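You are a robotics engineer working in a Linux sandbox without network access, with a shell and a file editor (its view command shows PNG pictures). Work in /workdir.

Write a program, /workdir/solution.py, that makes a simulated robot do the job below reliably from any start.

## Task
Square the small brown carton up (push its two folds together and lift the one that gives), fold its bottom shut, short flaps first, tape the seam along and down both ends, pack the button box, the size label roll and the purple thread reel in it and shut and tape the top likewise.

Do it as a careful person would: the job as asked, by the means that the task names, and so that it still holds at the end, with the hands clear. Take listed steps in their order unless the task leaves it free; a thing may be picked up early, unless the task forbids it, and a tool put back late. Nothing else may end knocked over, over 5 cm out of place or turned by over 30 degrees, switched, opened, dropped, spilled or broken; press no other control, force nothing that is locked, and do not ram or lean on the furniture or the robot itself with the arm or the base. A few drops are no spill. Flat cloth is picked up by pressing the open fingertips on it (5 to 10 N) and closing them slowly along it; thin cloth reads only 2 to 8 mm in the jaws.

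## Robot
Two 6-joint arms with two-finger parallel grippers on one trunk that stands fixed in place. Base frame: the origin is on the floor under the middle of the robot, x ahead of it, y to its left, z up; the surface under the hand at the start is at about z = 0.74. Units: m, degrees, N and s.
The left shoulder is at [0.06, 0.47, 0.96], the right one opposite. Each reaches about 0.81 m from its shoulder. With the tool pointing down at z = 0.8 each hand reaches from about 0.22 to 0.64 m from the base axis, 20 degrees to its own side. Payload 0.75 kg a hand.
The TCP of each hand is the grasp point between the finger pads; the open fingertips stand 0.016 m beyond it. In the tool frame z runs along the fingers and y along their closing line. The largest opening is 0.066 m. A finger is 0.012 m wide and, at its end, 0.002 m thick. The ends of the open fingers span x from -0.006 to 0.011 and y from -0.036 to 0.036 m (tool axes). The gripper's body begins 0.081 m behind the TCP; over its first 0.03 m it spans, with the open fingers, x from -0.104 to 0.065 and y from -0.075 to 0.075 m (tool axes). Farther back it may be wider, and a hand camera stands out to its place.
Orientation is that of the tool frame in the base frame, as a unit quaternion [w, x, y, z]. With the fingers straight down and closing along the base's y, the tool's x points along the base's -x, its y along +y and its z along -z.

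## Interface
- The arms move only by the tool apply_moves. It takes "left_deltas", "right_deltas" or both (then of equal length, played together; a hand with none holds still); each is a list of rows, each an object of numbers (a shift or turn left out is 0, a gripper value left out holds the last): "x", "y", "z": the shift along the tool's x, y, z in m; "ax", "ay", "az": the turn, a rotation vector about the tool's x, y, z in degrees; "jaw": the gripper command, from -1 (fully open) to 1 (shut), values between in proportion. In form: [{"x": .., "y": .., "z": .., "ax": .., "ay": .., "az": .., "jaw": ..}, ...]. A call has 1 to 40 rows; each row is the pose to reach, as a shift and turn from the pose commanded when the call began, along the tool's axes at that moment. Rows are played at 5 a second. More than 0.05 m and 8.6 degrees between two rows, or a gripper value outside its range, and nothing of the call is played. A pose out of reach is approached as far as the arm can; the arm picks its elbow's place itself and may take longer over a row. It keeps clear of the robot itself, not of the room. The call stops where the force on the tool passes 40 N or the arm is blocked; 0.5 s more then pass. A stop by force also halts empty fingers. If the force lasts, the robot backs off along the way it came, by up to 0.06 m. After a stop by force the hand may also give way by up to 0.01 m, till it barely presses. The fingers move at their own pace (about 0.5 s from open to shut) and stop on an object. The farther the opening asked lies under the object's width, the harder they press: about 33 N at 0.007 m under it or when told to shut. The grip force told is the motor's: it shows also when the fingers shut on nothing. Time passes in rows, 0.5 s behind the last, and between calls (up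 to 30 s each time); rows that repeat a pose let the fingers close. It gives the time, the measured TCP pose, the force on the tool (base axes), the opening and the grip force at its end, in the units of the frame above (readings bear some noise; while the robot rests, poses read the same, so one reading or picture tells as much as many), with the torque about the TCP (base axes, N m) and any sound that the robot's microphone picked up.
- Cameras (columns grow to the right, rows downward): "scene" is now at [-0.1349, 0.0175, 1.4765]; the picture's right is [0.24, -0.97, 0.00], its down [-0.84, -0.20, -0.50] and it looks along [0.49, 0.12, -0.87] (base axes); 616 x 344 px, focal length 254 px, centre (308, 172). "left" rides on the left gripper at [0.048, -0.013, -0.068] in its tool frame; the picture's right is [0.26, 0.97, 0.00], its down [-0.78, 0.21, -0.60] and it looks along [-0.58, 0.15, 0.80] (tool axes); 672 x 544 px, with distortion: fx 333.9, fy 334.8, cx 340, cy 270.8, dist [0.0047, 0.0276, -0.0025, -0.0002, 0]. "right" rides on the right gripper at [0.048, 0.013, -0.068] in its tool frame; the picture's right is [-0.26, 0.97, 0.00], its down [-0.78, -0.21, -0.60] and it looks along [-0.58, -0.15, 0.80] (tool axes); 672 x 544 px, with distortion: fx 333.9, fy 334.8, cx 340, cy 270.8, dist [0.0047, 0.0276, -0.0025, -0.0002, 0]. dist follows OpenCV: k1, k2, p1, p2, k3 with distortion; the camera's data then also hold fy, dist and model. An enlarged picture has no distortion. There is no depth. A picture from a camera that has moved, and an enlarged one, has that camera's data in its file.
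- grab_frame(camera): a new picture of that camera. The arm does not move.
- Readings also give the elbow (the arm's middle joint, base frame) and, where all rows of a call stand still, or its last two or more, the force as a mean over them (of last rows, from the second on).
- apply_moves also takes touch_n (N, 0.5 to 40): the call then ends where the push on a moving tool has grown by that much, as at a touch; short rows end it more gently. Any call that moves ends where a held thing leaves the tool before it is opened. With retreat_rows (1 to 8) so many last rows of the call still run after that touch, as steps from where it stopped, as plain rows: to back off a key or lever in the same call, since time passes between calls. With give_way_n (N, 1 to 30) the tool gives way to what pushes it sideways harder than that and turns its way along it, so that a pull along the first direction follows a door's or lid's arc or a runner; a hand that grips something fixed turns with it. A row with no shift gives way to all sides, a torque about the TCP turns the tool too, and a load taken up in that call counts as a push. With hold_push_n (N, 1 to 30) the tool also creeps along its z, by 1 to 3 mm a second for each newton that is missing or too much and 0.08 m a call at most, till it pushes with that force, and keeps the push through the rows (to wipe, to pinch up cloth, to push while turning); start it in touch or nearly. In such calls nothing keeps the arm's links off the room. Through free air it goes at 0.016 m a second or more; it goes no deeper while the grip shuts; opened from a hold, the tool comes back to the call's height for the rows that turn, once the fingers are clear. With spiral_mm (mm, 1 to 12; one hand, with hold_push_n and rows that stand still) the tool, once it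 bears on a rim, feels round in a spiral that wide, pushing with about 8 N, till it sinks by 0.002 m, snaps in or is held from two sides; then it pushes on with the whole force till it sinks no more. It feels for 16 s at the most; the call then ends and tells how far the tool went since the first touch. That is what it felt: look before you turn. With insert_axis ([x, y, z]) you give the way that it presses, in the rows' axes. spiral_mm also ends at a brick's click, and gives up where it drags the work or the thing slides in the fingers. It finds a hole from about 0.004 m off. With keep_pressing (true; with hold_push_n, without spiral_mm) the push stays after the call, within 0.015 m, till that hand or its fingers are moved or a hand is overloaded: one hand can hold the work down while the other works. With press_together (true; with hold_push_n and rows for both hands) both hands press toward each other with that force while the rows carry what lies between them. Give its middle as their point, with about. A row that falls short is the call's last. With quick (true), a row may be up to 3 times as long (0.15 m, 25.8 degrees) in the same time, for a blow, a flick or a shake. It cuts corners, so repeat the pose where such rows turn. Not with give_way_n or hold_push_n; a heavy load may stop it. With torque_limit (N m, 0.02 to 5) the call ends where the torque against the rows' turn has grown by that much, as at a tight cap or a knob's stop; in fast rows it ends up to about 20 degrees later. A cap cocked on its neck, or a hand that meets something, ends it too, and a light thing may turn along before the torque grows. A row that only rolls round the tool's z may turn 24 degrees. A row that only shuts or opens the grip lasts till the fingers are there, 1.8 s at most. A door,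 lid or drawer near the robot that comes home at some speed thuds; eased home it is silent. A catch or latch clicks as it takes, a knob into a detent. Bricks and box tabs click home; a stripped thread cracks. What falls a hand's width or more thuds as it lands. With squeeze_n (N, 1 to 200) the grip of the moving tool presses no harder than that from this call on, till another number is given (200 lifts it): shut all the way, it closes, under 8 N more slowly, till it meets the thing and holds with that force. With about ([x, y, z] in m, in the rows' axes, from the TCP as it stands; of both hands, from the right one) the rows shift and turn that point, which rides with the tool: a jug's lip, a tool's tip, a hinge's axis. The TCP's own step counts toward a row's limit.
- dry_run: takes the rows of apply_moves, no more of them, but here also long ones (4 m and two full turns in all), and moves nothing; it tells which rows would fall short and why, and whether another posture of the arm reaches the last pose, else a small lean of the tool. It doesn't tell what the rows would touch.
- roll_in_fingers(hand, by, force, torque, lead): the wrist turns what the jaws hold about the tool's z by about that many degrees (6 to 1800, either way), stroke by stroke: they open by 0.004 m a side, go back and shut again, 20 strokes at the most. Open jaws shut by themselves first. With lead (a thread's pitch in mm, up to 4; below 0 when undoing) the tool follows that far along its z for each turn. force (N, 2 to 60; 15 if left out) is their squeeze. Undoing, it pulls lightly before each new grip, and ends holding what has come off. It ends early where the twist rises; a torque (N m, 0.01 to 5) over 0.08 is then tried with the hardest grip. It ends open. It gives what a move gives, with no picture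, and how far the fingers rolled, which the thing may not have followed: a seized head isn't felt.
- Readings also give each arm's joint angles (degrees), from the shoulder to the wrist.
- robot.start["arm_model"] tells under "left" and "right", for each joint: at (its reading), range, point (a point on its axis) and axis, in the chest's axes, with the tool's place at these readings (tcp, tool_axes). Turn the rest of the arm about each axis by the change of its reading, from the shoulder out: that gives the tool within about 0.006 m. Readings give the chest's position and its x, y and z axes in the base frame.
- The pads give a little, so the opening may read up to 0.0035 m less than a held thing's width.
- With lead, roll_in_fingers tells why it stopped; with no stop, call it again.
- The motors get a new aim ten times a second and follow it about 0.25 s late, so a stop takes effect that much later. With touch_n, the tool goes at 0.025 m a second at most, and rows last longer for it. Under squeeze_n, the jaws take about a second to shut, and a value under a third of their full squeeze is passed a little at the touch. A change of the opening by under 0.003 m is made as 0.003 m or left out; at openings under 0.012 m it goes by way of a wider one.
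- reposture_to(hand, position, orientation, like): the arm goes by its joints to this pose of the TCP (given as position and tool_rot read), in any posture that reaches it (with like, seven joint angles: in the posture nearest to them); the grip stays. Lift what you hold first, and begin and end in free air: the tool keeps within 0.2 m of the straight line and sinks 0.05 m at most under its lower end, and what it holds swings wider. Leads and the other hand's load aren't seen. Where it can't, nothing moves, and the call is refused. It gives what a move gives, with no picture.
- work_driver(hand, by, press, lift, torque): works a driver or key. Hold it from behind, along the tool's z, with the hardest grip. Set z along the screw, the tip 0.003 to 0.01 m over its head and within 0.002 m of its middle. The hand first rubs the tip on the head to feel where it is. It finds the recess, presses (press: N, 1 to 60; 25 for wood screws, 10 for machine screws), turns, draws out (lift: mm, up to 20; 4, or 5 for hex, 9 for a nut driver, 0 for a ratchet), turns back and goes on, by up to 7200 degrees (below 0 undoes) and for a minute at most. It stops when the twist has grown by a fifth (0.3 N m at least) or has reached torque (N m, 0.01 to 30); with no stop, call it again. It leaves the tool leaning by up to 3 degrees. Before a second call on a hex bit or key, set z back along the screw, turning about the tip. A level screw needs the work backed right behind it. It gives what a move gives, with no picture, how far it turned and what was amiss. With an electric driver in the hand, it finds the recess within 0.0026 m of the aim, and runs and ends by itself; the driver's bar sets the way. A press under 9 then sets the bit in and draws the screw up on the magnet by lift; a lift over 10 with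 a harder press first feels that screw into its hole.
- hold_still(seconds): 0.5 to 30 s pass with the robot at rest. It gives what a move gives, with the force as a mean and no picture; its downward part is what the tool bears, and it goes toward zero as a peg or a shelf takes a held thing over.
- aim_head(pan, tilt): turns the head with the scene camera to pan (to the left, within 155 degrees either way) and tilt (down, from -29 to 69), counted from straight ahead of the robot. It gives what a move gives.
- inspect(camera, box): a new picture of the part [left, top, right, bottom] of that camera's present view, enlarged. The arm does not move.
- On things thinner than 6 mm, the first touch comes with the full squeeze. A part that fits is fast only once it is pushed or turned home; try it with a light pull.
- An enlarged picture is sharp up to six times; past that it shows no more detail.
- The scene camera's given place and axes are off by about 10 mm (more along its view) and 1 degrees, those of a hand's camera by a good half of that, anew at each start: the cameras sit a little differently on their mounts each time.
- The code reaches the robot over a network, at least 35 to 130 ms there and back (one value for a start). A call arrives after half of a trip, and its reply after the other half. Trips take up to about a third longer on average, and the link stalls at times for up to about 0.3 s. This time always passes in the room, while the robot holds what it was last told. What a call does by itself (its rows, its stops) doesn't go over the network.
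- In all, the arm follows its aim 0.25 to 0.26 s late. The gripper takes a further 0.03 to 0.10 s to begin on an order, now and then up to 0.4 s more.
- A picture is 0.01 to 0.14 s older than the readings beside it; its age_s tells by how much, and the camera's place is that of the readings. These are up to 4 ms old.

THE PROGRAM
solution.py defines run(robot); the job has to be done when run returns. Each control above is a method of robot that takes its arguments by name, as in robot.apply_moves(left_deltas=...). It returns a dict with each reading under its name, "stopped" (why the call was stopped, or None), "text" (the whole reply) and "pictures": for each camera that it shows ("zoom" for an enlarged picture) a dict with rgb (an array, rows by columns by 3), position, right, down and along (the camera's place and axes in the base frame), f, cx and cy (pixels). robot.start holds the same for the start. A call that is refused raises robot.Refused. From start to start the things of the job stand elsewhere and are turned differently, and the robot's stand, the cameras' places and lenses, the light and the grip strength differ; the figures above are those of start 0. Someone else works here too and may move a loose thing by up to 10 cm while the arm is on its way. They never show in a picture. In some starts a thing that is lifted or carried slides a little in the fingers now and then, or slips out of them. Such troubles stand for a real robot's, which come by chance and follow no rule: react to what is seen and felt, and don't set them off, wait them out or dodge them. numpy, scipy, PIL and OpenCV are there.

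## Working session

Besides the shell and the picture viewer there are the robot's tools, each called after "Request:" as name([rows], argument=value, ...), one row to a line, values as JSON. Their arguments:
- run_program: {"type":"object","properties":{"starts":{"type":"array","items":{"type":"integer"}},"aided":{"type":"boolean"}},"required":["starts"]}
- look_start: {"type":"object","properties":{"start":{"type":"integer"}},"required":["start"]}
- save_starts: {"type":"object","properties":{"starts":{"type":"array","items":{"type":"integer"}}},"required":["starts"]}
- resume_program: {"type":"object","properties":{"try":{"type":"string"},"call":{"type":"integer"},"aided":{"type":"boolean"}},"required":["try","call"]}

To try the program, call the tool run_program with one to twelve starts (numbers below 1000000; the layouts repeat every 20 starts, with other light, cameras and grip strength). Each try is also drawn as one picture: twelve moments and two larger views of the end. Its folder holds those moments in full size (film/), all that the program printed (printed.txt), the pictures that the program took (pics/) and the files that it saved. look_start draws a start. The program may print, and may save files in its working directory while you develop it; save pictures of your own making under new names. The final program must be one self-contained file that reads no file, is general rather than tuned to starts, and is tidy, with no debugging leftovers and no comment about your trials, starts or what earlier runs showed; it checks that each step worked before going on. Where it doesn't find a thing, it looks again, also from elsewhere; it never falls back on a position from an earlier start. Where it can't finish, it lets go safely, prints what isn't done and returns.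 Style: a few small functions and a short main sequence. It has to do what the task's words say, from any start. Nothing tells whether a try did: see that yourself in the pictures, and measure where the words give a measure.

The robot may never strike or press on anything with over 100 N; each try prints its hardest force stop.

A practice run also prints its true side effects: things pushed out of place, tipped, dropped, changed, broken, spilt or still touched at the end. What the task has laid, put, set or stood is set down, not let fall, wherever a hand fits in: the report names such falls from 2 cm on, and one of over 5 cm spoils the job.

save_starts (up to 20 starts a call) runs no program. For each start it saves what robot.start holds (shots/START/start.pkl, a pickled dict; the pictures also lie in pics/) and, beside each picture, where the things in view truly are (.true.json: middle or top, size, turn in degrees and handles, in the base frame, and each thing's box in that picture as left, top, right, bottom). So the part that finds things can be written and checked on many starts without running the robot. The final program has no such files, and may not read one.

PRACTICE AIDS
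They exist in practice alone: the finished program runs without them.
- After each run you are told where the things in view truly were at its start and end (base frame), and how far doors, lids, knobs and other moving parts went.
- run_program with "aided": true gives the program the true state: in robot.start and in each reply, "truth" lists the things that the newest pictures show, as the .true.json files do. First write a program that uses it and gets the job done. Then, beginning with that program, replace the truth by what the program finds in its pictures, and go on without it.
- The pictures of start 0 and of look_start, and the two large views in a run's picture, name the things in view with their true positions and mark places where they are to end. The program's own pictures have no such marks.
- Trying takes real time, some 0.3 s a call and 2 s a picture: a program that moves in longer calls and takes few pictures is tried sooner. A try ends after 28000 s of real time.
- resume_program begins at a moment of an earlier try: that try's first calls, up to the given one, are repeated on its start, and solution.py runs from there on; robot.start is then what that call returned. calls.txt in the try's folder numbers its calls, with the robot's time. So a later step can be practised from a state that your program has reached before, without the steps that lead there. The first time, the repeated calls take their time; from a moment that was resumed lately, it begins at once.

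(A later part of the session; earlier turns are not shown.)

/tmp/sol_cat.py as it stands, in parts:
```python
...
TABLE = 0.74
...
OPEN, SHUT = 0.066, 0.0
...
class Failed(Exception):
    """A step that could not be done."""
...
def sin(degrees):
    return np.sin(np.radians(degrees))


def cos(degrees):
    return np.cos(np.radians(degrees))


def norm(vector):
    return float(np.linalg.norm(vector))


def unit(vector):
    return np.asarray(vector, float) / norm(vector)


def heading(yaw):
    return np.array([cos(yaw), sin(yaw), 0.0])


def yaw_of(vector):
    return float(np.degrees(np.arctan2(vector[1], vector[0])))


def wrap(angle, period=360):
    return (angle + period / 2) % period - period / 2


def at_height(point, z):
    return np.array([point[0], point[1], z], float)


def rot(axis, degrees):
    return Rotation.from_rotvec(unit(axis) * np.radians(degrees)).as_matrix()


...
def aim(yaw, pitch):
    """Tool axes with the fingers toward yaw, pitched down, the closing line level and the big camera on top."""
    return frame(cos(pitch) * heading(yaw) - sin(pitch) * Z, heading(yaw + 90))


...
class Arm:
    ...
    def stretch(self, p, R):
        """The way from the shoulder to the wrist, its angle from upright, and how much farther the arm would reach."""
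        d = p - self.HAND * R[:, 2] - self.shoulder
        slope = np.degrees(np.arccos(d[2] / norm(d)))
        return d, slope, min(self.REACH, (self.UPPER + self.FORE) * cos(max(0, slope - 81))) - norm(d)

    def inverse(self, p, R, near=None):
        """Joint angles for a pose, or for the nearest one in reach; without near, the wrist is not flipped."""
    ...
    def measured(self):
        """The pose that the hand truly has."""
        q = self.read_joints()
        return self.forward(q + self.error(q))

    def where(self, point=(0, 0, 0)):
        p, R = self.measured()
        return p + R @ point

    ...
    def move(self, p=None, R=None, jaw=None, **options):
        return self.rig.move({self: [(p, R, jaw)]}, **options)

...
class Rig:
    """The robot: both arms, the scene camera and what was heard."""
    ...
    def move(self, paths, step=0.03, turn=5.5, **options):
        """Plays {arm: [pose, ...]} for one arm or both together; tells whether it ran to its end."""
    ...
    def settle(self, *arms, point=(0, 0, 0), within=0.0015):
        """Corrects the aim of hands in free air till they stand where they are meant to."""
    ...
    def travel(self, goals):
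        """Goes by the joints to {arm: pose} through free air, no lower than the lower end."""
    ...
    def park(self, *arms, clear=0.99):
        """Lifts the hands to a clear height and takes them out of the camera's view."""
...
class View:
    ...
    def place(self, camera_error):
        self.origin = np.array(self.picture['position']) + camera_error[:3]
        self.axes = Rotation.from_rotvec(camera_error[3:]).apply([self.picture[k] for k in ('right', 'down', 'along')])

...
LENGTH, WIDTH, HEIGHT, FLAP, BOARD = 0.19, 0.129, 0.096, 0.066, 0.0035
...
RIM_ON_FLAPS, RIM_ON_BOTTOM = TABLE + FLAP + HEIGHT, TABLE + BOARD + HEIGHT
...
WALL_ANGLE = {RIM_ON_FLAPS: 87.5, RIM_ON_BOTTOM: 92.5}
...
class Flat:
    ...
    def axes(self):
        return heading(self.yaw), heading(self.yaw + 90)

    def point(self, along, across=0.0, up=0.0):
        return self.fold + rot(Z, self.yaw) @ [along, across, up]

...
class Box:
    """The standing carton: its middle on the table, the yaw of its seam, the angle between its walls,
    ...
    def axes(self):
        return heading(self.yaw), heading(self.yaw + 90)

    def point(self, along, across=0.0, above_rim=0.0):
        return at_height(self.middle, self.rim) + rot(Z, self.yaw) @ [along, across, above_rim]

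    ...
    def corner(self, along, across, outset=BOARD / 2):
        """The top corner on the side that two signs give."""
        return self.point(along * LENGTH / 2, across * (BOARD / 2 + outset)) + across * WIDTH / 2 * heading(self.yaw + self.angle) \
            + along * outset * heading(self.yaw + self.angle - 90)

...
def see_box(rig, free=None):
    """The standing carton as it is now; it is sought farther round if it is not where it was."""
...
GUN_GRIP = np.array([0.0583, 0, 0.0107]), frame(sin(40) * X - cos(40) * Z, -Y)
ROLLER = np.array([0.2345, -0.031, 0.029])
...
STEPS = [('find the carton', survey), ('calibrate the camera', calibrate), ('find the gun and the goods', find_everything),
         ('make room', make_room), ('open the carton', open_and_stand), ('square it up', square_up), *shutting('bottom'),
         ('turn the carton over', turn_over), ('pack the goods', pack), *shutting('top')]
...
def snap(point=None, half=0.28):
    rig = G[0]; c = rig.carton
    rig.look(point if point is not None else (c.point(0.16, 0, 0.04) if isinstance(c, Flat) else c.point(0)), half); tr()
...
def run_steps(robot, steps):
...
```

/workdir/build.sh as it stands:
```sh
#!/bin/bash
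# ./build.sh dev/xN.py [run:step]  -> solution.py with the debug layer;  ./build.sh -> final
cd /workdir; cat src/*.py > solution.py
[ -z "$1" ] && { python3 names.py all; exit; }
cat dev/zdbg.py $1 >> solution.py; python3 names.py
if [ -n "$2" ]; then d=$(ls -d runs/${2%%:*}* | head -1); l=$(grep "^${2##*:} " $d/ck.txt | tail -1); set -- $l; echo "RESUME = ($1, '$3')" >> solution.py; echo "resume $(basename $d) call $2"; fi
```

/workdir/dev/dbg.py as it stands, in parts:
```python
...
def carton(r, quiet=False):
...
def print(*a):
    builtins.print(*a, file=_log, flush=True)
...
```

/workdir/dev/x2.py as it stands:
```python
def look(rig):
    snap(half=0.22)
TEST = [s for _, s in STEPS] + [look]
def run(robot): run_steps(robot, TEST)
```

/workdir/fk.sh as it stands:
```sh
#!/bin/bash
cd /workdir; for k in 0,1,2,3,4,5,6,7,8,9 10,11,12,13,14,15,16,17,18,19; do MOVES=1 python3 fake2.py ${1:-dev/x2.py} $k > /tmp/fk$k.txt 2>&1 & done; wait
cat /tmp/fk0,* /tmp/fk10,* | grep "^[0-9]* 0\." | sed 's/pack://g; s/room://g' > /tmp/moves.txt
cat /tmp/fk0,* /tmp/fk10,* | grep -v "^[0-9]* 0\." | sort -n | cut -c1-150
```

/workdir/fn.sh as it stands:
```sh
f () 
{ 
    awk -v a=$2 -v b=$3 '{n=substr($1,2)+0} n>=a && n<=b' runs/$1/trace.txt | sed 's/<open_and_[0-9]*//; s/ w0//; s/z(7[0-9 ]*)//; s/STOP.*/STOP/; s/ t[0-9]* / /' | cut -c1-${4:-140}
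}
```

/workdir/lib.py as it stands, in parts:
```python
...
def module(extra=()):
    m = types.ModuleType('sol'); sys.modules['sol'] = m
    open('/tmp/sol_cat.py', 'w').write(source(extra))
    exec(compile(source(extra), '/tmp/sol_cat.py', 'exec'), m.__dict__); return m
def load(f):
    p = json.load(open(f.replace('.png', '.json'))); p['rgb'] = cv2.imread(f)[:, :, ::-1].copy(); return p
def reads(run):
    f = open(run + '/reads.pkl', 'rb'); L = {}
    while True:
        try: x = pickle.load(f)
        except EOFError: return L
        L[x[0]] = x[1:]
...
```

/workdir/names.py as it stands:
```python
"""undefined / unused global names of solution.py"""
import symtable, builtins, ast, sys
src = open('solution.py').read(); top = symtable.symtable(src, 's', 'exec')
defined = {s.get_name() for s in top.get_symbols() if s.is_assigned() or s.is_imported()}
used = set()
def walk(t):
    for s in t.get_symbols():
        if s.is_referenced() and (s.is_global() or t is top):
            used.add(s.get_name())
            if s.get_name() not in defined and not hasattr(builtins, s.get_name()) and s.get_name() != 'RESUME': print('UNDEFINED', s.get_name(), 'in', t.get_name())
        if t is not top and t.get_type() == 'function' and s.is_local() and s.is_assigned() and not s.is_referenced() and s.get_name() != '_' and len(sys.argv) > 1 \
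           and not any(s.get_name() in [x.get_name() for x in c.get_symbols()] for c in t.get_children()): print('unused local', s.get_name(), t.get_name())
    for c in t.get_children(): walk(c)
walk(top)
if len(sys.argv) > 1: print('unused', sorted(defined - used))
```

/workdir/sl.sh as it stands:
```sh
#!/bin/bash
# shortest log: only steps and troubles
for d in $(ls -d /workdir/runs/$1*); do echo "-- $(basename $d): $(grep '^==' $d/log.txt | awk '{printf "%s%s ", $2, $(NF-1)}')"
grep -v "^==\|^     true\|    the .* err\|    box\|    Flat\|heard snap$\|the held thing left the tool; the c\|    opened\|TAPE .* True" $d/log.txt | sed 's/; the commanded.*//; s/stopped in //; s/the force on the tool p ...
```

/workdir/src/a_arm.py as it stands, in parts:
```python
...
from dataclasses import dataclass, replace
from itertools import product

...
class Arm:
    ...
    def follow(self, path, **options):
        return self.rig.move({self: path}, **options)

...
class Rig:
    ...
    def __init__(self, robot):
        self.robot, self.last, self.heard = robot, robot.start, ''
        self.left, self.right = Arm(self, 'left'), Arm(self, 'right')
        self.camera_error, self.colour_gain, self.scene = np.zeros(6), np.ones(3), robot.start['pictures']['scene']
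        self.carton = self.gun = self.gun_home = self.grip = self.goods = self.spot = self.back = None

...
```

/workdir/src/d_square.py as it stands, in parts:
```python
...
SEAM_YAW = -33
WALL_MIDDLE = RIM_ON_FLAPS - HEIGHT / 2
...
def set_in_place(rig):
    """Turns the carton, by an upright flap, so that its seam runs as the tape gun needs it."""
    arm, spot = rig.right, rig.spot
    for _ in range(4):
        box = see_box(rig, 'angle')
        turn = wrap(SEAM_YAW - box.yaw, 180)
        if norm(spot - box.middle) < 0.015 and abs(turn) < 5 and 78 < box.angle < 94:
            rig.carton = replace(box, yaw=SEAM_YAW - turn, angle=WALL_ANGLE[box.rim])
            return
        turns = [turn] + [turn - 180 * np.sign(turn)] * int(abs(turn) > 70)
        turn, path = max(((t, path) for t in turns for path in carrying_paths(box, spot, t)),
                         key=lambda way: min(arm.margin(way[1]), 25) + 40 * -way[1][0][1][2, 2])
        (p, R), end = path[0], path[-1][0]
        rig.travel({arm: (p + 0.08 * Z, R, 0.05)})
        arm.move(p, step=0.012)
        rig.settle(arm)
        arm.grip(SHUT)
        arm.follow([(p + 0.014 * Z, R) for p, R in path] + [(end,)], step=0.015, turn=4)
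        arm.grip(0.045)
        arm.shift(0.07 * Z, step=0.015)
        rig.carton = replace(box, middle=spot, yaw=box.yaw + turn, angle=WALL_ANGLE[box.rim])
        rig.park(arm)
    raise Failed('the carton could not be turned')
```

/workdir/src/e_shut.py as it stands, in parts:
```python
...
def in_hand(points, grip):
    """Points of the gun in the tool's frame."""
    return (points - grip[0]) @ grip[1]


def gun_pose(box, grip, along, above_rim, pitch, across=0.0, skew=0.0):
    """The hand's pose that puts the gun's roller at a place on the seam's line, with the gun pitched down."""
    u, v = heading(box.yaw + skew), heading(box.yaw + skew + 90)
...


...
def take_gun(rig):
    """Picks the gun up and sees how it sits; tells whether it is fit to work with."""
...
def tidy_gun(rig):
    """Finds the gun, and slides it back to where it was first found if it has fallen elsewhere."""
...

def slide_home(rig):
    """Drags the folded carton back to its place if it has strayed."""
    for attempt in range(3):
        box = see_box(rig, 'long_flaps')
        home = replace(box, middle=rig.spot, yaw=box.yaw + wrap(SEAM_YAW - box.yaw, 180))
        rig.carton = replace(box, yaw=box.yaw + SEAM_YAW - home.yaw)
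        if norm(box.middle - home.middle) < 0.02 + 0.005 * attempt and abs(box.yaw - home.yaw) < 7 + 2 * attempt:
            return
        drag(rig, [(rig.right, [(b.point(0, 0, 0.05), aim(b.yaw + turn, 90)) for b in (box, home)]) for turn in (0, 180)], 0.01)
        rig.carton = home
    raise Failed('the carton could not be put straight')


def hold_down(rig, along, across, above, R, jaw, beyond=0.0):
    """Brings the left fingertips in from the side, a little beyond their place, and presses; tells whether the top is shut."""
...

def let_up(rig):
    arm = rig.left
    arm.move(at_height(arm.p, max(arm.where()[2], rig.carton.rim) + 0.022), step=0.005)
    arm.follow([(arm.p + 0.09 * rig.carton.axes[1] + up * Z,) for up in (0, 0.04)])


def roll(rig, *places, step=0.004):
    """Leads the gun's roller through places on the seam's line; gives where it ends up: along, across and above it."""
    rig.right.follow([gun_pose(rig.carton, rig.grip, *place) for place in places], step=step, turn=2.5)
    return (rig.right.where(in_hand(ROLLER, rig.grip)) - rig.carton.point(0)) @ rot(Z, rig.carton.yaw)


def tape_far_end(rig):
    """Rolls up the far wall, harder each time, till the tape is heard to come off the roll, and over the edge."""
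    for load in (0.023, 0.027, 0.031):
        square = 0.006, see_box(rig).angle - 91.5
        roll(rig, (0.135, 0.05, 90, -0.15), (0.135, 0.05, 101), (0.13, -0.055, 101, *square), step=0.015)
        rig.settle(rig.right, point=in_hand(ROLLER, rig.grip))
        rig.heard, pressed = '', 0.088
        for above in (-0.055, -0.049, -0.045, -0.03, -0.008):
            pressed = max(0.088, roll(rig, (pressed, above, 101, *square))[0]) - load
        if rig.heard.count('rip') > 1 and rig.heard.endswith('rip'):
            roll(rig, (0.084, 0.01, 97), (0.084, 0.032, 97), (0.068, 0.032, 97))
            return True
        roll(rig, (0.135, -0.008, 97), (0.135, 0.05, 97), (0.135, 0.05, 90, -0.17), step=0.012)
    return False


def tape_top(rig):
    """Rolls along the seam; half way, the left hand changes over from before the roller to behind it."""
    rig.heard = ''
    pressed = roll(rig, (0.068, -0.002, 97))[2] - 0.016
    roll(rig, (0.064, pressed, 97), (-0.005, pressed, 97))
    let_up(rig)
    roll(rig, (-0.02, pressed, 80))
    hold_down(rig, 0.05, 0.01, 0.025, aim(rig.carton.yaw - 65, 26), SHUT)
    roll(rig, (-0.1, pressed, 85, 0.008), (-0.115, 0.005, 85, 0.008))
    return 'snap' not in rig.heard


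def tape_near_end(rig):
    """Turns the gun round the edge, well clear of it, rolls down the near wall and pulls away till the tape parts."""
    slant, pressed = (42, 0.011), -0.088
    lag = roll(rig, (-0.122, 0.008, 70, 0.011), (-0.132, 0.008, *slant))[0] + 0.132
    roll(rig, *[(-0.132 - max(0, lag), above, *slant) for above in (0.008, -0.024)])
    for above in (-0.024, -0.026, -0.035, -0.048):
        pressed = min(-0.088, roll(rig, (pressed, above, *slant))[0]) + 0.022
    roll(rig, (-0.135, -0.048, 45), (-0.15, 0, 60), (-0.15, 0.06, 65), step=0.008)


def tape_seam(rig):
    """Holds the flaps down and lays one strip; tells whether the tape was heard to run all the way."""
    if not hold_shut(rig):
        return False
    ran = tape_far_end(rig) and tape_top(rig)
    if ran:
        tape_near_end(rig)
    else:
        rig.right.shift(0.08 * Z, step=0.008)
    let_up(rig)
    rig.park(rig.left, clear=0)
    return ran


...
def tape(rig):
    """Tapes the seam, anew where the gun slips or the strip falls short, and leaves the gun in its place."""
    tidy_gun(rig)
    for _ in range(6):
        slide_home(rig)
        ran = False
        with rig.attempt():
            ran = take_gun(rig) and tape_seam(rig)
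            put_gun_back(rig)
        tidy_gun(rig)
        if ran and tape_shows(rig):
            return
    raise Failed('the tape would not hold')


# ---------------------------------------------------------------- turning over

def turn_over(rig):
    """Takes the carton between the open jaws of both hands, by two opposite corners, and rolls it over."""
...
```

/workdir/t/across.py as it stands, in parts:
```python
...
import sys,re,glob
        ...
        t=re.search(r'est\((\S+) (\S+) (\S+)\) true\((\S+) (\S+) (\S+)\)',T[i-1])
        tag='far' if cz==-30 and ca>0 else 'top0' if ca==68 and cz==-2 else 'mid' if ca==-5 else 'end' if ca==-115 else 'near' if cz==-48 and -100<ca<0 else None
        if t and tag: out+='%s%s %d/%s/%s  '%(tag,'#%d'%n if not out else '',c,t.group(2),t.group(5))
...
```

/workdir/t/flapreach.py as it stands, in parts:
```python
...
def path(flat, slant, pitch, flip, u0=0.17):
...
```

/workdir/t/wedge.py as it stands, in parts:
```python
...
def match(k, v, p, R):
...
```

```bash
cd /workdir && python3 - <<'E'
s=open('src/e_shut.py').read()
a=s.index("def slide_home(rig):"); b=s.index("def let_up(rig):")
s=s[:a]+'''def hold_down(rig, along, across, above, R, jaw):
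    """Brings the left fingertips in from the side and presses; tells whether the top is shut under them."""
    arm, box = rig.left, rig.carton
    rig.travel({arm: (box.point(along, 0.11, 0.07), R, jaw)})
    arm.move(box.point(along, 0.075, above))
    rig.settle(arm, within=0.003)
    arm.move(box.point(along, across, above), step=0.012)
    arm.move(box.point(along, across, -0.029), step=0.004)
    miss = arm.where() - box.point(along, across)
    return miss[2] < 0.02 and abs(miss @ box.axes[1]) < 0.013


def hold_shut(rig):
    """Presses the long flaps down with the open left hand, one finger on each."""
    for across in (-0.003, 0.004, -0.01):
        box = see_box(rig, 'long_flaps')
        if hold_down(rig, -0.05, across, 0.07, aim(box.yaw - 25, 38), OPEN):
            rig.carton = replace(box, long_flaps=(90, 90))
            return True
        let_up(rig)
    return False


'''+s[b:]
old=s[s.index("    rig.heard = ''\n    pressed = roll(rig, (0.068, -0.002, 97))"):s.index("    return 'snap' not in rig.heard")]
s=s.replace(old,'''    rig.heard = ''
    aside, pressed = roll(rig, (0.072, -0.002, 97, -0.009))[1:] * [-0.8, 1] - [0.009, 0.016]
    roll(rig, (0.068, pressed, 97, aside), (-0.005, pressed, 97, aside))
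    let_up(rig)
    roll(rig, (-0.02, pressed, 80, aside))
    hold_down(rig, 0.05, 0.01, 0.025, aim(rig.carton.yaw - 65, 26), SHUT)
    roll(rig, (-0.1, pressed, 85, aside), (-0.115, 0.005, 85))
''')
s=s.replace("roll(rig, (0.084, 0.01, 97), (0.084, 0.032, 97), (0.068, 0.032, 97))","roll(rig, (0.084, 0.01, 97), (0.084, 0.029, 97), (0.072, 0.029, 97))")
old=s[s.index("    slant, pressed = (42, 0.011), -0.088"):s.index("    roll(rig, (-0.135, -0.048, 45)")]
s=s.replace(old,'''    lag, pressed = roll(rig, (-0.122, 0.008, 70), (-0.132, 0.008, 42))[0] + 0.132, -0.088
    roll(rig, *[(-0.132 - max(0, lag), above, 42) for above in (0.008, -0.024)])
    for above in (-0.024, -0.026, -0.035, -0.048):
        pressed = min(-0.088, roll(rig, (pressed, above, 42))[0]) + 0.022
''')
s=s.replace("        slide_home(rig)\n","        bring_back(rig)\n")
a=s.index("\n\n# ---------------------------------------------------------------- turning over")
s=s[:a]
open('src/e_shut.py','w').write(s)

s=open('src/d_square.py').read()
old=s[s.index("    arm, spot = rig.right, rig.spot\n"):s.index("        turns = [turn] +")]
s=s.replace(old,'''    arm, spot, lead = rig.right, rig.spot, 0
    for attempt in range(5):
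        box = see_box(rig, 'angle')
        turn = wrap(SEAM_YAW - box.yaw, 180)
        if norm(spot - box.middle) < 0.013 + 0.003 * attempt and abs(turn) < 4 + attempt and abs(box.angle - WALL_ANGLE[box.rim]) < 10:
            rig.carton = replace(box, yaw=SEAM_YAW - turn, angle=WALL_ANGLE[box.rim])
            return
        lead += turn * (attempt > 0 and abs(turn) < 10)
        turn += lead
''')
s+='''

def carry(rig, box, way):
    """Clasps two opposite corners with the open jaws of both hands and leads the carton through (middle, turn, roll)."""
    arms, (u, v) = (rig.left, rig.right), box.axes
    axis, half_diagonal = unit(u - v), (box.corner(1, -1) - box.corner(-1, 1)) / 2

    def poses(gap, middle, turn=0.0, roll=0.0):
        M, pitch = rot(Z, turn) @ rot(axis, roll), 37 * cos(roll)
        return {arm: (middle + arm.side * M @ ((0.033 - 0.006 * abs(sin(pitch))) * axis - half_diagonal - gap * unit(half_diagonal)),
                      M @ aim(yaw_of(arm.side * axis), pitch) @ rot(Z, 180), OPEN) for arm in arms}

    def go(gap, stages, step):
        rig.move({arm: [poses(gap, *stage)[arm] for stage in stages] for arm in arms}, step=step)

    rig.travel(poses(0.04, way[0][0] + 0.14 * Z))
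    go(0.04, way[:1], 0.015)
    rig.settle(*arms)
    go(-0.014, way[:1], 0.004)
    go(-0.014, way[1:], 0.007)
    go(0.045, way[-1:], 0.005)
    rig.park(*arms)


def bring_back(rig):
    """Carries the folded carton back to its place if it has strayed."""
    for attempt in range(3):
        box = see_box(rig, 'long_flaps')
        turn = wrap(SEAM_YAW - box.yaw, 180)
        box = rig.carton = replace(box, yaw=SEAM_YAW - turn)
        if norm(box.middle - rig.spot) < 0.025 + 0.005 * attempt and abs(turn) < 8 + 2 * attempt:
            return
        start, end = (at_height(p, box.rim - HEIGHT / 2) for p in (box.middle, rig.spot))
        carry(rig, box, [(start,), (start + 0.015 * Z,), (end + 0.015 * Z, turn), (end - 0.003 * Z, turn)])
        rig.carton = replace(box, middle=rig.spot, yaw=SEAM_YAW)
    raise Failed('the carton could not be put straight')


def turn_over(rig):
    box, aloft = see_box(rig), np.array([0.42, -0.12, 0.95])
    start, end = at_height(box.middle, WALL_MIDDLE - 0.018), at_height(box.middle, RIM_ON_BOTTOM - HEIGHT / 2 + 0.018)
    turn = -41 - box.yaw
    carry(rig, box, [(start,), (start + 0.09 * Z,), *((aloft, turn, roll) for roll in np.linspace(0, 180, 38)),
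                     (end + 0.09 * Z, turn, 180), (end - 0.004 * Z, turn, 180)])
    rig.carton = Box(box.middle, box.yaw + turn - 90, WALL_ANGLE[RIM_ON_BOTTOM], RIM_ON_BOTTOM)
'''
open('src/d_square.py','w').write(s)
E
./build.sh dev/x2.py; cat dev/x3.py; ./fk.sh | grep -v "pack\|open_and"; . ./fn.sh; f 089_start1 655 671 150 | cut -c1-100
```

```text
def look(rig):
    snap(half=0.22)
CLOSE = [set_in_place, fold_short_flaps, set_in_place, fold_long_flaps, tape]
TEST = [survey, calibrate, find_everything, make_room, open_and_stand, square_up, *CLOSE, turn_over, set_in_place, pack, *CLOSE, look]
def once(rig):
    tidy_gun(rig); take_gun(rig) and tape_seam(rig); put_gun_back(rig); tape_shows(rig)
def run(robot): run_steps(robot, TEST[:RESUME[0]] + [once])
park                 L reach          -5 lay 13 @L reach | lays 13 lines L reach
t=1272
t=1292
3make_room           L reach          -1 lay 14 @1522 | lays 14 lines 1522
7fold_long_flaps     R BOX            11 lay 15 @P1206 | lays 10,13,15,16 lines P1206
7fold_long_flaps     R BOX            11 lay 4 @P1206 | lays 1,2,3,4,5,8 lines P1206
8tape                L jump          -35 lay 18 @1354 | lays 18 lines 1354
8tape                L jump          -35 lay 7 @1354 | lays 0,7,9 lines 1354
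8tape                L q5~0            3 lay 15 @1354 | lays 10,11,12,14,15,16,17,18,19 lines 1335,1353,1354
8tape                L q5~0            3 lay 4 @1354 | lays 0,1,2,3,4,6,7,8,9 lines 1335,1353,1354
9turn_over           L thread reel     3 lay 14 @1103 | lays 14,16,17 lines 1103
12fold_long_flaps    R BOX            11 lay 13 @P1206 | lays 10,13,15,16 lines P1206
12fold_long_flaps    R BOX            11 lay 5 @P1206 | lays 1,2,3,4,5,8 lines P1206
13tape               L jump          -80 lay 12 @1354 | lays 10,11,12,13,14,15,16,17,18,19 lines 1332,1354
13tape               L jump          -81 lay 0 @1354 | lays 0,1,2,3,4,5,6,7,8,9 lines 1332,1354
13tape               L q2              2 lay 17 @1335 | lays 11,12,13,14,17,19 lines 1335,1353
13tape               L q2              2 lay 5 @1335 | lays 5,6 lines 1335,1353
13tape               L q4           -115 lay 18 @1354 | lays 18 lines 1354,T1331
13tape               L q4           -135 lay 0 @1354 | lays 0,7,9 lines 1354,T1331
13tape               L q5~0            0 lay 19 @T1331 | lays 10,11,12,13,14,15,16,17,18,19 lines 1332,1334,1335,1353,1354,T1331
13tape               L q5~0            0 lay 6 @T1331 | lays 0,1,2,3,4,5,6,7,8,9 lines 1332,1334,1335,1353,1354,T1331
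13tape               L reach          -5 lay 12 @1335 | lays 11,12,13,14,17,19 lines 1335
13tape               L reach         -11 lay 6 @1335 | lays 5,6 lines 1335
13tape               R deck           -4 lay 15 @1694 | lays 10,13,15,16 lines 1694
13tape               R deck           -4 lay 4 @1694 | lays 1,2,3,4,5,8 lines 1694
#655 settle332<pick_up1466 |R (284 50 843) e(1 0 1) F(-8 -20 -2) w66
#656 look390<has_moved815
#657 pick_up1467<pack1571 |R (284 50 783) e(1 0 1) F(2 4 4) w66
#658 grip249<take254 |R (283 48 779) e(0 -2 -3) F(5 9 1) w41
#659 pick_up1470<pack1571 |R (283 48 827) e(-1 -2 -5) F(0 0 -6) w41
#660 put_in1549<pack1572 |R (270 28 964) e(-13 -22 -11) F(8 16 1) w41
#661 travel344<put_in1550 |R (343 -145 970) e(1 -1 -5) F(8 12 2) w41
#662 look390<see_box839
#663 set_down1476<put_in1554 |R (344 -157 966) e(-2 10 -3) F(9 11 1) w41
#664 set_down1478<put_in1554 |R (339 -180 859) e(1 -2 7) F(0 1 3) w41
#665 set_down1480<put_in1554 |R (342 -180 799) e(4 -2 7) F(1 3 3) w41
#666 grip249<set_down1482 |R (342 -180 798) e(4 -2 6) F(2 1 3) w54
#667 set_down1483<put_in1554 |R (341 -172 945) e(-5 -5 -24) F(0 -1 -5) w54
#668 park349<withdraw364 |R (340 -171 988) e(-1 1 -7) F(0 -1 -5) w54
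#669 travel344<park350 |R (360 -419 1053) e(-4 2 6) F(9 2 3) w54
#670 travel344<park350 |R (267 -539 1060) e(-3 1 0) F(5 -3 5) w54
#671 park354<withdraw364
```

```bash
cd /workdir && cat > t/hold.py <<'E'
import sys; sys.path.insert(0,'/workdir'); from lib import *
S=module([]); globals().update({k:v for k,v in vars(S).items() if not k.startswith('__')})
class R: start=pickle.load(open('/workdir/shots/2/start.pkl','rb'))
rig=Rig(R); a=rig.left
for th in (20,28,35,41,47):
  out=''
  for pitch in (30,38,46,54,62):
    q5=[];sp=[];q2=[]
    for rim in (RIM_ON_FLAPS,RIM_ON_BOTTOM):
      for m in ((0.34,-0.11),(0.34,-0.17),(0.41,-0.121),(0.375,-0.145),(0.41,-0.11)):
        for dy in (-3,3):
          b=Box(np.array([*m,TABLE]),-33+dy,rim=rim); Rr=aim(b.yaw-th,pitch)
          for ac,ab in ((0.11,0.07),(0.075,0.07),(0,0.07),(0,-0.029),(0,0.03),(0.09,0.03),(0.09,0.07)):
            p=b.point(-0.05,ac,ab); q=a.inverse(p,Rr); q5.append(q[4] if abs(q[3])<100 else -q[4]); sp.append(1000*a.stretch(p,Rr)[2]); q2.append(q[1])
    out+=' | p%d q5 %3d r%4d'%(pitch,min(q5),min(sp))
  print(th,out)
E
python3 t/hold.py
```

```text
20  | p30 q5 -27 r 100 | p38 q5 -18 r  80 | p46 q5   8 r  56 | p54 q5  20 r  30 | p62 q5  33 r   2
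28  | p30 q5 -24 r 109 | p38 q5 -12 r  88 | p46 q5   4 r  62 | p54 q5  18 r  35 | p62 q5  32 r   6
35  | p30 q5 -24 r 113 | p38 q5 -14 r  91 | p46 q5   5 r  65 | p54 q5  18 r  37 | p62 q5  32 r   8
41  | p30 q5 -30 r 113 | p38 q5 -13 r  91 | p46 q5   6 r  66 | p54 q5  18 r  37 | p62 q5  32 r   8
47  | p30 q5 -32 r 108 | p38 q5 -18 r  88 | p46 q5  10 r  63 | p54 q5  20 r  36 | p62 q5  33 r   7
```

```bash
cd /workdir && sed -i 's/aim(box.yaw - 25, 38), OPEN/aim(box.yaw - 28, 52), OPEN/' src/e_shut.py && sed -i 's/go(0.045, way\[-1:\], 0.005)/go(0.035, way[-1:], 0.005)/' src/d_square.py && cat > dev/x3.py <<'E'
def look(rig):
    snap(half=0.22)
TEST = [s for _, s in STEPS] + [look]
def run(robot): run_steps(robot, TEST[:RESUME[0] + 1])
E
./fk.sh | grep -v "pack\|open_and\|fold_long"; ./build.sh dev/x3.py 089_start2:8
```

```text
park                 L reach          -5 lay 13 @L reach | lays 13 lines L reach
t=1264
t=1275
3make_room           L reach          -1 lay 14 @1522 | lays 14 lines 1522
9turn_over           L thread reel     3 lay 14 @1103 | lays 14,16,17 lines 1103
13tape               L q2              2 lay 17 @1335 | lays 11,12,13,14,17,19 lines 1335,1353
13tape               L q2              2 lay 5 @1335 | lays 5,6 lines 1335,1353
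13tape               L reach          -5 lay 12 @1335 | lays 11,12,13,14,17,19 lines 1335
13tape               L reach         -11 lay 6 @1335 | lays 5,6 lines 1335
13tape               R deck           -4 lay 15 @1694 | lays 10,13,15,16 lines 1694
13tape               R deck           -4 lay 4 @1694 | lays 1,2,3,4,5,8 lines 1694
resume 089_start2 call 229
```

Request:
resume_program(try="089_start2", call=229, aided=true)

```text
start 2: the program ran to its end; ended at 940 s after 151 calls; force stops 0; side effects: none; picture: runs/090_start2/film.png
truly, at the start (base frame, m): small brown carton middle [0.354, -0.058, 0.742], turned -89.0 degrees; button box middle [0.325, 0.137, 0.756], turned -84.0 degrees; small brown carton inside top [0.312, -0.059, 0.808], turned -89.0 degrees; size label roll middle [0.445, 0.086, 0.755], turned -168.0 degrees; purple thread reel middle [0.485, 0.166, 0.769], turned -140.0 degrees; small brown carton back wall middle [0.357, -0.188, 0.75], turned to 178.0 degrees (shut 90.0, open 0.0); small brown carton back bottom flap middle [0.275, -0.19, 0.75], turned to 0.0 degrees (shut 90.0, open 0.0); small brown carton left wall middle [0.353, -0.028, 0.748], turned to 2.0 degrees (shut 90.0, open 0.0); small brown carton front bottom flap middle [0.272, -0.06, 0.742], turned to 0.0 degrees (shut 90.0, open 0.0); small brown carton left bottom flap middle [0.276, -0.029, 0.748], turned to 0.0 degrees (shut 90.0, open 0.0); small brown carton back top flap middle [0.438, -0.186, 0.75], turned to 0.0 degrees (shut 90.0, open 0.0); small brown carton front top flap middle [0.435, -0.056, 0.742], turned to 0.0 degrees (shut 90.0, open 0.0); small brown carton left top flap middle [0.43, -0.026, 0.748], turned to 0.0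 degrees (shut 90.0, open 0.0); green thumb knob middle [0.349, 0.31, 0.757], turned -90.0 degrees; blue thumb knob middle [0.401, 0.31, 0.757], turned -90.0 degrees; carton leaflet middle [0.641, -0.063, 0.873], turned -90.0 degrees
truly, at the end (base frame, m): small brown carton middle [0.401, -0.07, 0.854], turned 145.0 degrees; button box middle [0.325, 0.137, 0.756], turned -84.0 degrees; small brown carton inside top [0.363, -0.125, 0.896], turned 145.0 degrees; size label roll middle [0.45, 0.11, 0.755], turned -153.0 degrees; purple thread reel middle [0.485, 0.166, 0.769], turned -140.0 degrees; tension spring middle [0.349, 0.36, 0.757], turned -90.0 degrees; green thumb knob middle [0.349, 0.31, 0.757], turned -90.0 degrees; tension spring middle [0.401, 0.36, 0.757], turned -90.0 degrees; blue thumb knob middle [0.401, 0.31, 0.757], turned -90.0 degrees; yellow t-shirt middle [0.436, -0.607, 0.763], its own corners (two of the hem, then the upper outer ends) [[0.347, -0.627, 0.742], [0.417, -0.686, 0.755], [0.491, -0.695, 0.751], [0.401, -0.506, 0.741]], the middle of its top edge [0.543, -0.64, 0.754], 24% lying open; spring peg board middle [0.427, 0.335, 0.747], turned -90.0 degrees; yellow thumb knob middle [0.453, 0.31, 0.757], turned -90.0 degrees; eyelet bar middle [0.362, 0.54, 0.75], turned -88.0 degrees; tension spring middle [0.505, 0.36, 0.757], turned -90.0 degrees; red thumb knob middle [0.505, 0.31, 0.757], turned -90.0 degrees; small brown carton back wall middle [0.32, -0.176, 0.854], turned to 93.0 degrees (shut 90.0, open 0.0)
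truly, parts that move: small brown carton back wall turns from 90 (shut) to 0 (open) degrees: 178 at the start, 48.2 to 178 on the way, 93 at the end; small brown carton back bottom flap turns from 90 (shut) to 0 (open) degrees: 0 at the start, -6.2 to 90.4 on the way, 89.6 at the end; small brown carton left wall turns from 90 (shut) to 0 (open) degrees: 2 at the start, 2 to 131.8 on the way, 87 at the end; small brown carton front bottom flap turns from 90 (shut) to 0 (open) degrees: 0 at the start, -1.5 to 90.4 on the way, 90.4 at the end; small brown carton left bottom flap turns from 90 (shut) to 0 (open) degrees: 0 at the start, -1.3 to 145.1 on the way, 90 at the end; small brown carton back top flap turns from 90 (shut) to 0 (open) degrees: 0 at the start, -3.1 to 3.9 on the way, 0.6 at the end; small brown carton front top flap turns from 90 (shut) to 0 (open) degrees: 0 at the start, -2.9 to 5.5 on the way, 0.1 at the end; small brown carton left top flap turns from 90 (shut) to 0 (open) degrees: 0 at the start, -0.1 to 0 on the way, -0.1 at the end
```

```bash
cd /workdir && ./sl.sh 090; grep "box #" runs/090_start2/log.txt | cut -c1-90; cat > hd.sh <<'E'
#!/bin/bash
grep "hold_down[0-9]*<hold_shut" runs/$1*/trace.txt | grep " e([-0-9]* [-0-9]* [2-5][0-9])" | sed 's/runs.[0-9]*_//; s/.trace.txt//; s/t[0-9]* hold_down[^ ]*//; s/w6[0-9]//; s/t90 z([^)]*)//; s/lw=[0-9]*//; s/[lr]\(bo\|t\)f=[0-9]*//g' | cut -c1-150
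E
chmod +x hd.sh; ./hd.sh 090; ./tp.sh 090 0 200
```

```text
-- 090_start2: 8#229 end#379 
    GRIP True 6 -12
    GRIP True -4 -11
    TAPE shows False
    GRIP True 5 -7
  #355 heard rip, snap
    GRIP True -0 -11
    box #231 (352 -104) yaw -33.9 angle 87.5 flaps [46. 53.] err (0 3) 1.1 true angle 87.4
    box #246 (352 -104) yaw -33.9 angle 87.5 flaps [46. 54.] err (0 3) 1.1 true angle 87.4
    box #252 (352 -109) yaw -34.6 angle 87.5 flaps [90 90] err (-2 5) 1.4 true angle 87.0
    box #305 (355 -110) yaw -33.7 angle 87.5 flaps [90 90] err (0 4) 1.3 true angle 87.0
    box #307 (355 -110) yaw -33.8 angle 87.5 flaps [80. 96.] err (0 4) 1.2 true angle 87.0
    box #320 (355 -110) yaw -33.2 angle 87.5 flaps [78. 85.] err (0 4) 1.8 true angle 87.0
    box #327 (359 -119) yaw -34.5 angle 87.5 flaps [90 90] err (0 4) 0.5 true angle 87.0
    box #378 (361 -120) yaw -33.1 angle 87.5 flaps [90 90] err (1 3) 1.9 true angle 87.0
#251  |L (309 -91 907) e(0 -12 34) F(-2 4 22)  || (395 -61 854) y144  babof=84 batf=3 fbof=90   
#326  |L (316 -94 907) e(5 -9 34) F(-1 3 20)  || (400 -71 854) y145  babof=90 batf=3 fbof=90 ftf=-2   
```

```bash
cd /workdir && . ./fn.sh; ./tp.sh 090_start2 229 380 | cut -c1-100; f 090_start2 247 252 200 | cut -c1-180
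```

```text
#253 at(128 -4 -70) cmd(130 -55) true(118 -4 -62) F(2 0 0)  (395 -62 854) y144 t90
#256 at(113 3 -57) cmd(88 -55) true(113 2 -53) F(17 1 -3)  
#257 at(112 1 -54) cmd(90 -49) true(112 1 -51) F(2 -3 -11)  
#258 at(112 0 -51) cmd(89 -45) true(111 -1 -47) F(5 -4 -11) r 
#259 at(112 0 -35) cmd(89 -30) true(111 0 -33) F(4 -4 -11) r 
#260 at(112 2 -13) cmd(89 -8) true(112 1 -10) F(4 -4 -10) r 
#261 at(75 3 28) cmd(72 29) true(65 0 34) F(15 7 1)  
#262 at(72 -2 7) cmd(72 -2) true(58 -6 15) F(10 6 5) r (395 -62 854) y144 t90
#263 at(-1 2 6) cmd(-5 -9) true(-15 -6 15) F(9 5 6) rrr 
#266 at(-13 2 10) cmd(-20 -9) true(-30 -12 15) F(0 -1 3) r (396 -60 854) y144 t90
#275 at(-110 1 5) cmd(-115 5) true(-126 -16 11) F(-3 -10 -10) rr 
#277 at(-130 4 8) cmd(-132 8) true(-141 -16 3) F(3 -16 -8)  
#278 at(-132 4 -23) cmd(-134 -24) true(-143 -18 -28) F(0 3 1)  
#279 at(-99 3 -25) cmd(-88 -24) true(-114 -17 -32) F(-5 17 -3)  
#280 at(-93 4 -28) cmd(-77 -26) true(-113 -20 -37) F(-5 16 -3)  
#281 at(-90 4 -36) cmd(-71 -35) true(-113 -20 -48) F(-6 17 -2) snap 
#282 at(-90 4 -48) cmd(-68 -48) true(-113 -18 -59) F(-5 6 2)  (396 -61 854) y145 t90
#283 at(-149 3 58) cmd(-150 60) true(-177 -10 54) F(0 -2 -11)  
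#328 at(127 -4 -70) cmd(130 -55) true(119 -5 -60) F(2 0 1)  (399 -71 854) y145 t90
#332 at(114 3 -56) cmd(88 -55) true(110 4 -49) F(17 1 -2)  (399 -72 854) y145 t90
#333 at(111 2 -54) cmd(91 -49) true(110 5 -48) F(1 -4 -10)  
#334 at(111 1 -50) cmd(88 -45) true(112 3 -45) F(6 -3 -11) r 
#335 at(110 1 -36) cmd(88 -30) true(111 3 -30) F(5 -4 -11) r 
#336 at(110 3 -12) cmd(87 -8) true(110 5 -7) F(4 -4 -11) r (399 -72 854) y145 t90
#337 at(77 4 29) cmd(72 29) true(69 10 37) F(14 6 0) r 
#338 at(73 -1 7) cmd(72 -2) true(63 6 16) F(10 6 3) r 
#339 at(0 1 6) cmd(-5 -9) true(-11 5 14) F(9 4 6) rr (399 -72 854) y145 t90
#340 let_up1349<t r 
#342 at(-14 2 9) cmd(-20 -9) true(-28 -1 15) F(3 4 5)  (402 -69 854) y145 t90
#349 at(-109 0 5) cmd(-115 5) true(-122 -5 12) F(-3 -10 -9) rr (401 -69 854) y145 t90
#351 at(-129 4 7) cmd(-132 8) true(-140 -7 1) F(3 -13 -6)  
#352 at(-132 4 -23) cmd(-135 -24) true(-142 -6 -28) F(1 2 2)  
#353 at(-100 4 -25) cmd(-88 -24) true(-114 -7 -31) F(-5 16 -4)  
#354 at(-95 6 -26) cmd(-78 -26) true(-114 -9 -35) F(-6 16 -3) r 
#355 at(-91 6 -34) cmd(-73 -35) true(-112 -10 -44) F(-7 15 -2) rsnap (401 -70 854) y145 t90
#356 at(-90 6 -46) cmd(-69 -48) true(-112 -12 -57) F(-6 3 2)  
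#357 at(-148 3 58) cmd(-150 60) true(-174 3 55) F(-1 0 -10)  
#247 travel344<hold_down1327 |L (369 20 963) e(-3 4 -9) F(-6 10 -1) w66
#248 hold_down1328<hold_shut1340 |L (350 -10 961) e(-2 4 -11) F(-6 10 -2) w66
#249 settle332<hold_down1329 |L (353 -13 969) e(1 1 -3) F(-5 11 -1) w66
#250 hold_down1330<hold_shut1340 |L (309 -77 968) e(0 1 -4) F(-5 13 -3) w66
#251 hold_down1331<hold_shut1340 |L (309 -91 907) e(0 -12 34) F(-2 4 22) w66 || (395 -61 854) y144 t90 z(806 902) babof=84 batf=3 fbof=90 lbof=90 lw=87 rbof=90
#252 look390<see_box839 || (395 -62 854) y144 t90 z(806 902) babof=84 batf=4 fbof=90 lbof=90 lw=87 rbof=90
```

```bash
cd /workdir && cat > t/gun2.py <<'E'
"""across error of the roller split into hand place and gun direction: t/gun2.py RUN..."""
import sys,re; sys.path.insert(0,'/workdir'); from lib import *
S=module([]); globals().update({k:v for k,v in vars(S).items() if not k.startswith('__')})
for d in sorted(sum((glob.glob('/workdir/runs/%s*'%a) for a in sys.argv[1:]),[])):
    L=reads(d); T=open(d+'/trace.txt').read().split('\n')
    class R: start=pickle.load(open('/workdir/shots/2/start.pkl','rb'))
    rig=Rig(R); a=rig.right; out=''; print(d[14:])
    for l in T:
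        g=re.match(r'#(\d+) ROLLER at\((\S+) (\S+) (\S+)\) cmd\((\S+) (\S+)\)',l)
        if not g: continue
        n,al,c,z,ca,cz=map(int,g.groups())
        tag='air' if cz==-55 and ca==130 else 'far' if cz==-30 and ca>0 else 'top0' if ca in(68,72) and cz==-2 else 'mid' if ca==-5 else 'p80' if ca==-20 else 'end' if ca==-115 else 'p42' if cz==8 else 'near' if cz==-48 and -100<ca<0 else None
        if not tag: continue
        r,Tr,_,_,_,lo,ro=L[n]; rig.last=r; a.offsets=ro; p,Rr=a.measured()
        G=Tr['red tape gun']; h=np.array(G['handles'][0]); e=unit(np.array(G['centre'])-h)
        Gm=Rr@GUN_GRIP[1].T; w=unit(Gm[:,2]-e*(e@Gm[:,2])); A=cos(10.9)*e-sin(10.9)*np.cross(w,e)
        v=heading(57); pin_=h+0.0583*A+0.0107*w
        if tag=='air' and out: print('  ',out); out=''
        out+='%s %d/%.0f/%.0f  '%(tag,1000*(pin_-p)@v,np.degrees(np.arcsin(A@Gm[:,2])),np.degrees(np.arcsin(A@Gm[:,1])))
    print('  ',out)
E
python3 t/gun2.py 090 089_start12 087_start44 087_start45 087_start48 089_start5 082_start21
```

```text
082_start21
   air -19/-12/-3  far -19/-12/1  top0 -20/-12/-3  mid -21/-12/-4  p80 -22/-12/-4  end -24/-12/-3  near -27/-11/-5  
   air -19/-11/-3  far -20/-12/1  top0 -21/-11/-2  mid -21/-11/-4  p80 -23/-11/-4  end -24/-11/-3  near -28/-11/-5  
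087_start44
   air -32/-5/-2  far -33/-6/1  top0 -32/-6/-1  mid -32/-6/-2  p80 -32/-5/-2  end -31/-5/-1  near -31/-4/-2  
   air -35/-6/-2  far -36/-7/0  top0 -36/-7/-1  mid -36/-7/-2  p80 -35/-6/-2  end -35/-4/-1  near -34/-4/-3  
   air -33/-5/-2  far -33/-6/1  top0 -32/-6/-1  mid -32/-4/-2  p80 -31/-4/-2  end -31/-4/-1  near -31/-3/-2  
087_start45
   air -21/-13/1  far -21/-12/5  top0 -22/-10/1  mid -23/-11/1  p80 -23/-10/1  end -23/-8/2  near -26/-9/-3  
   air -24/-11/1  far -25/-11/5  top0 -24/-8/-0  mid -25/-8/-0  p80 -26/-7/0  end -27/-3/2  near -28/8/9  
   air -25/-11/1  far -24/-9/1  
   air -24/6/1  far -25/1/2  
   air -24/12/2  far -24/6/8  
   air -24/-12/1  far -24/-10/1  
   air -24/5/1  far -24/-0/3  
   air -24/10/2  far -24/4/8  
087_start48
   air -25/-3/0  far -26/-4/4  top0 -26/-5/-1  mid -26/-4/-1  p80 -26/-4/-1  end -25/-3/-0  near -27/-1/-3  
   air -27/-6/0  far -27/-7/4  top0 -28/-6/-1  mid -27/-6/-1  p80 -28/-6/-1  end -27/-3/-0  near -29/-2/-5  
089_start12
   air -28/-11/-0  far -28/-11/4  top0 -29/-10/-1  mid -29/-10/-1  p80 -29/-10/-1  end -30/-10/0  
   air -29/-11/-1  far -29/-11/3  
   air -29/-11/0  far -30/-11/6  top0 -31/-10/-1  mid -31/-10/-0  p80 -31/-10/-0  end -32/-10/-0  p42 -35/-9/-0  near -34/-8/-6  
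   air -28/-11/-1  far -28/-12/3  top0 -28/-9/-2  mid -27/-7/-2  p80 -28/-6/-2  end -28/-3/0  p42 -31/-3/1  near -32/-3/-6  
   air -29/-11/-0  far -28/-11/4  top0 -29/-9/-2  mid -28/-9/-1  p80 -29/-8/-2  end -29/-3/0  p42 -32/-3/0  near -33/-3/-6  
   air -27/-11/-1  far -27/-11/3  top0 -27/-9/-2  mid -27/-8/-2  p80 -28/-7/-2  end -28/-4/-0  p42 -31/-4/0  near -32/-4/-6  
   air -28/-11/-1  far -28/-11/4  top0 -29/-9/-1  mid -28/-9/-1  p80 -29/-8/-1  end -29/-9/-0  p42 -33/-8/0  near -33/-10/-6  
089_start5
   air -25/-10/2  far -25/-10/6  top0 -25/-7/1  mid -25/-8/1  p80 -26/-8/1  end -27/-7/2  p42 -29/-6/3  near -29/-4/-4  
090_start2
   air -31/-10/-2  far -31/-10/2  top0 -32/-10/-3  mid -32/-9/-3  p80 -33/-8/-3  end -32/-8/-3  p42 -35/-8/-2  near -35/-6/-7  
   air -32/-6/-2  far -33/-7/1  top0 -33/-9/-2  mid -32/-8/-3  p80 -33/-7/-3  end -33/-7/-3  p42 -35/-6/-3  near -35/-3/-7  
```

```bash
cd /workdir && python3 - <<'E'
s=open('src/e_shut.py').read()
old=s[s.index("    rig.right.follow([gun_pose(rig.carton, rig.grip, *place)"):s.index("\n\ndef tape_far_end")]
s=s.replace(old,'''    box = replace(rig.carton, middle=rig.carton.point(0, rig.aside))
    rig.right.follow([gun_pose(box, rig.grip, *place) for place in places], step=step, turn=2.5)
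    return (rig.right.where(in_hand(ROLLER, rig.grip)) - box.point(0)) @ rot(Z, box.yaw)
''')
old=s[s.index("    aside, pressed = roll(rig, (0.072"):s.index("    return 'snap' not in rig.heard")]
s=s.replace(old,'''    _, drift, height = roll(rig, (0.072, -0.002, 97, -0.005))
    across, pressed = -0.002 - 0.8 * drift, height - 0.016
    roll(rig, (0.068, pressed, 97, across), (-0.005, pressed, 97, across))
    let_up(rig)
    roll(rig, (-0.02, pressed, 80, across))
    hold_down(rig, 0.05, 0.01, 0.025, aim(rig.carton.yaw - 65, 26), SHUT)
    roll(rig, (-0.1, pressed, 85, across), (-0.115, 0.005, 85, 0.004))
''')
old=s[s.index("    lag, pressed = roll(rig, (-0.122"):s.index("    roll(rig, (-0.135, -0.048, 45)")]
s=s.replace(old,'''    slant, pressed = (42, 0.009), -0.088
    lag = roll(rig, (-0.122, 0.008, 70, 0.009), (-0.132, 0.008, *slant))[0] + 0.132
    roll(rig, *[(-0.132 - max(0, lag), above, *slant) for above in (0.008, -0.024)])
    for above in (-0.024, -0.026, -0.035, -0.048):
        pressed = min(-0.088, roll(rig, (pressed, above, *slant))[0]) + 0.022
''')
s=s.replace('''    """Tapes the seam, anew where the gun slips or the strip falls short, and leaves the gun in its place."""
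    tidy_gun(rig)
    for _ in range(6):
        bring_back(rig)
        ran = False
        with rig.attempt():
            ran = take_gun(rig) and tape_seam(rig)
''','''    """Tapes the seam, anew and a little to one side where the strip falls short, and leaves the gun in its place."""
    sides = cycle((0, 0.008, -0.007))
    tidy_gun(rig)
    for _ in range(8):
        bring_back(rig)
        ran = False
        with rig.attempt():
            ran = take_gun(rig) and tape_seam(rig, next(sides))
''')
s=s.replace('''def tape_seam(rig):
    """Holds the flaps down and lays one strip; tells whether the tape was heard to run all the way."""
''','''def tape_seam(rig, aside):
    """Holds the flaps down and lays one strip; tells whether the tape was heard to run all the way."""
    rig.aside = aside
''')
s=s.replace("abs(miss @ box.axes[1]) < 0.013","abs(miss @ box.axes[1]) < 0.016")
open('src/e_shut.py','w').write(s)
s=open('src/a_arm.py').read()
s=s.replace("from itertools import product","from itertools import cycle, product").replace("self.grip = self.goods","self.grip = self.aside = self.goods")
open('src/a_arm.py','w').write(s)
E
sed -i "s/ca==68 and/ca in (68,72) and/" t/across.py; ./build.sh dev/x2.py
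```

```text
(no output)
```

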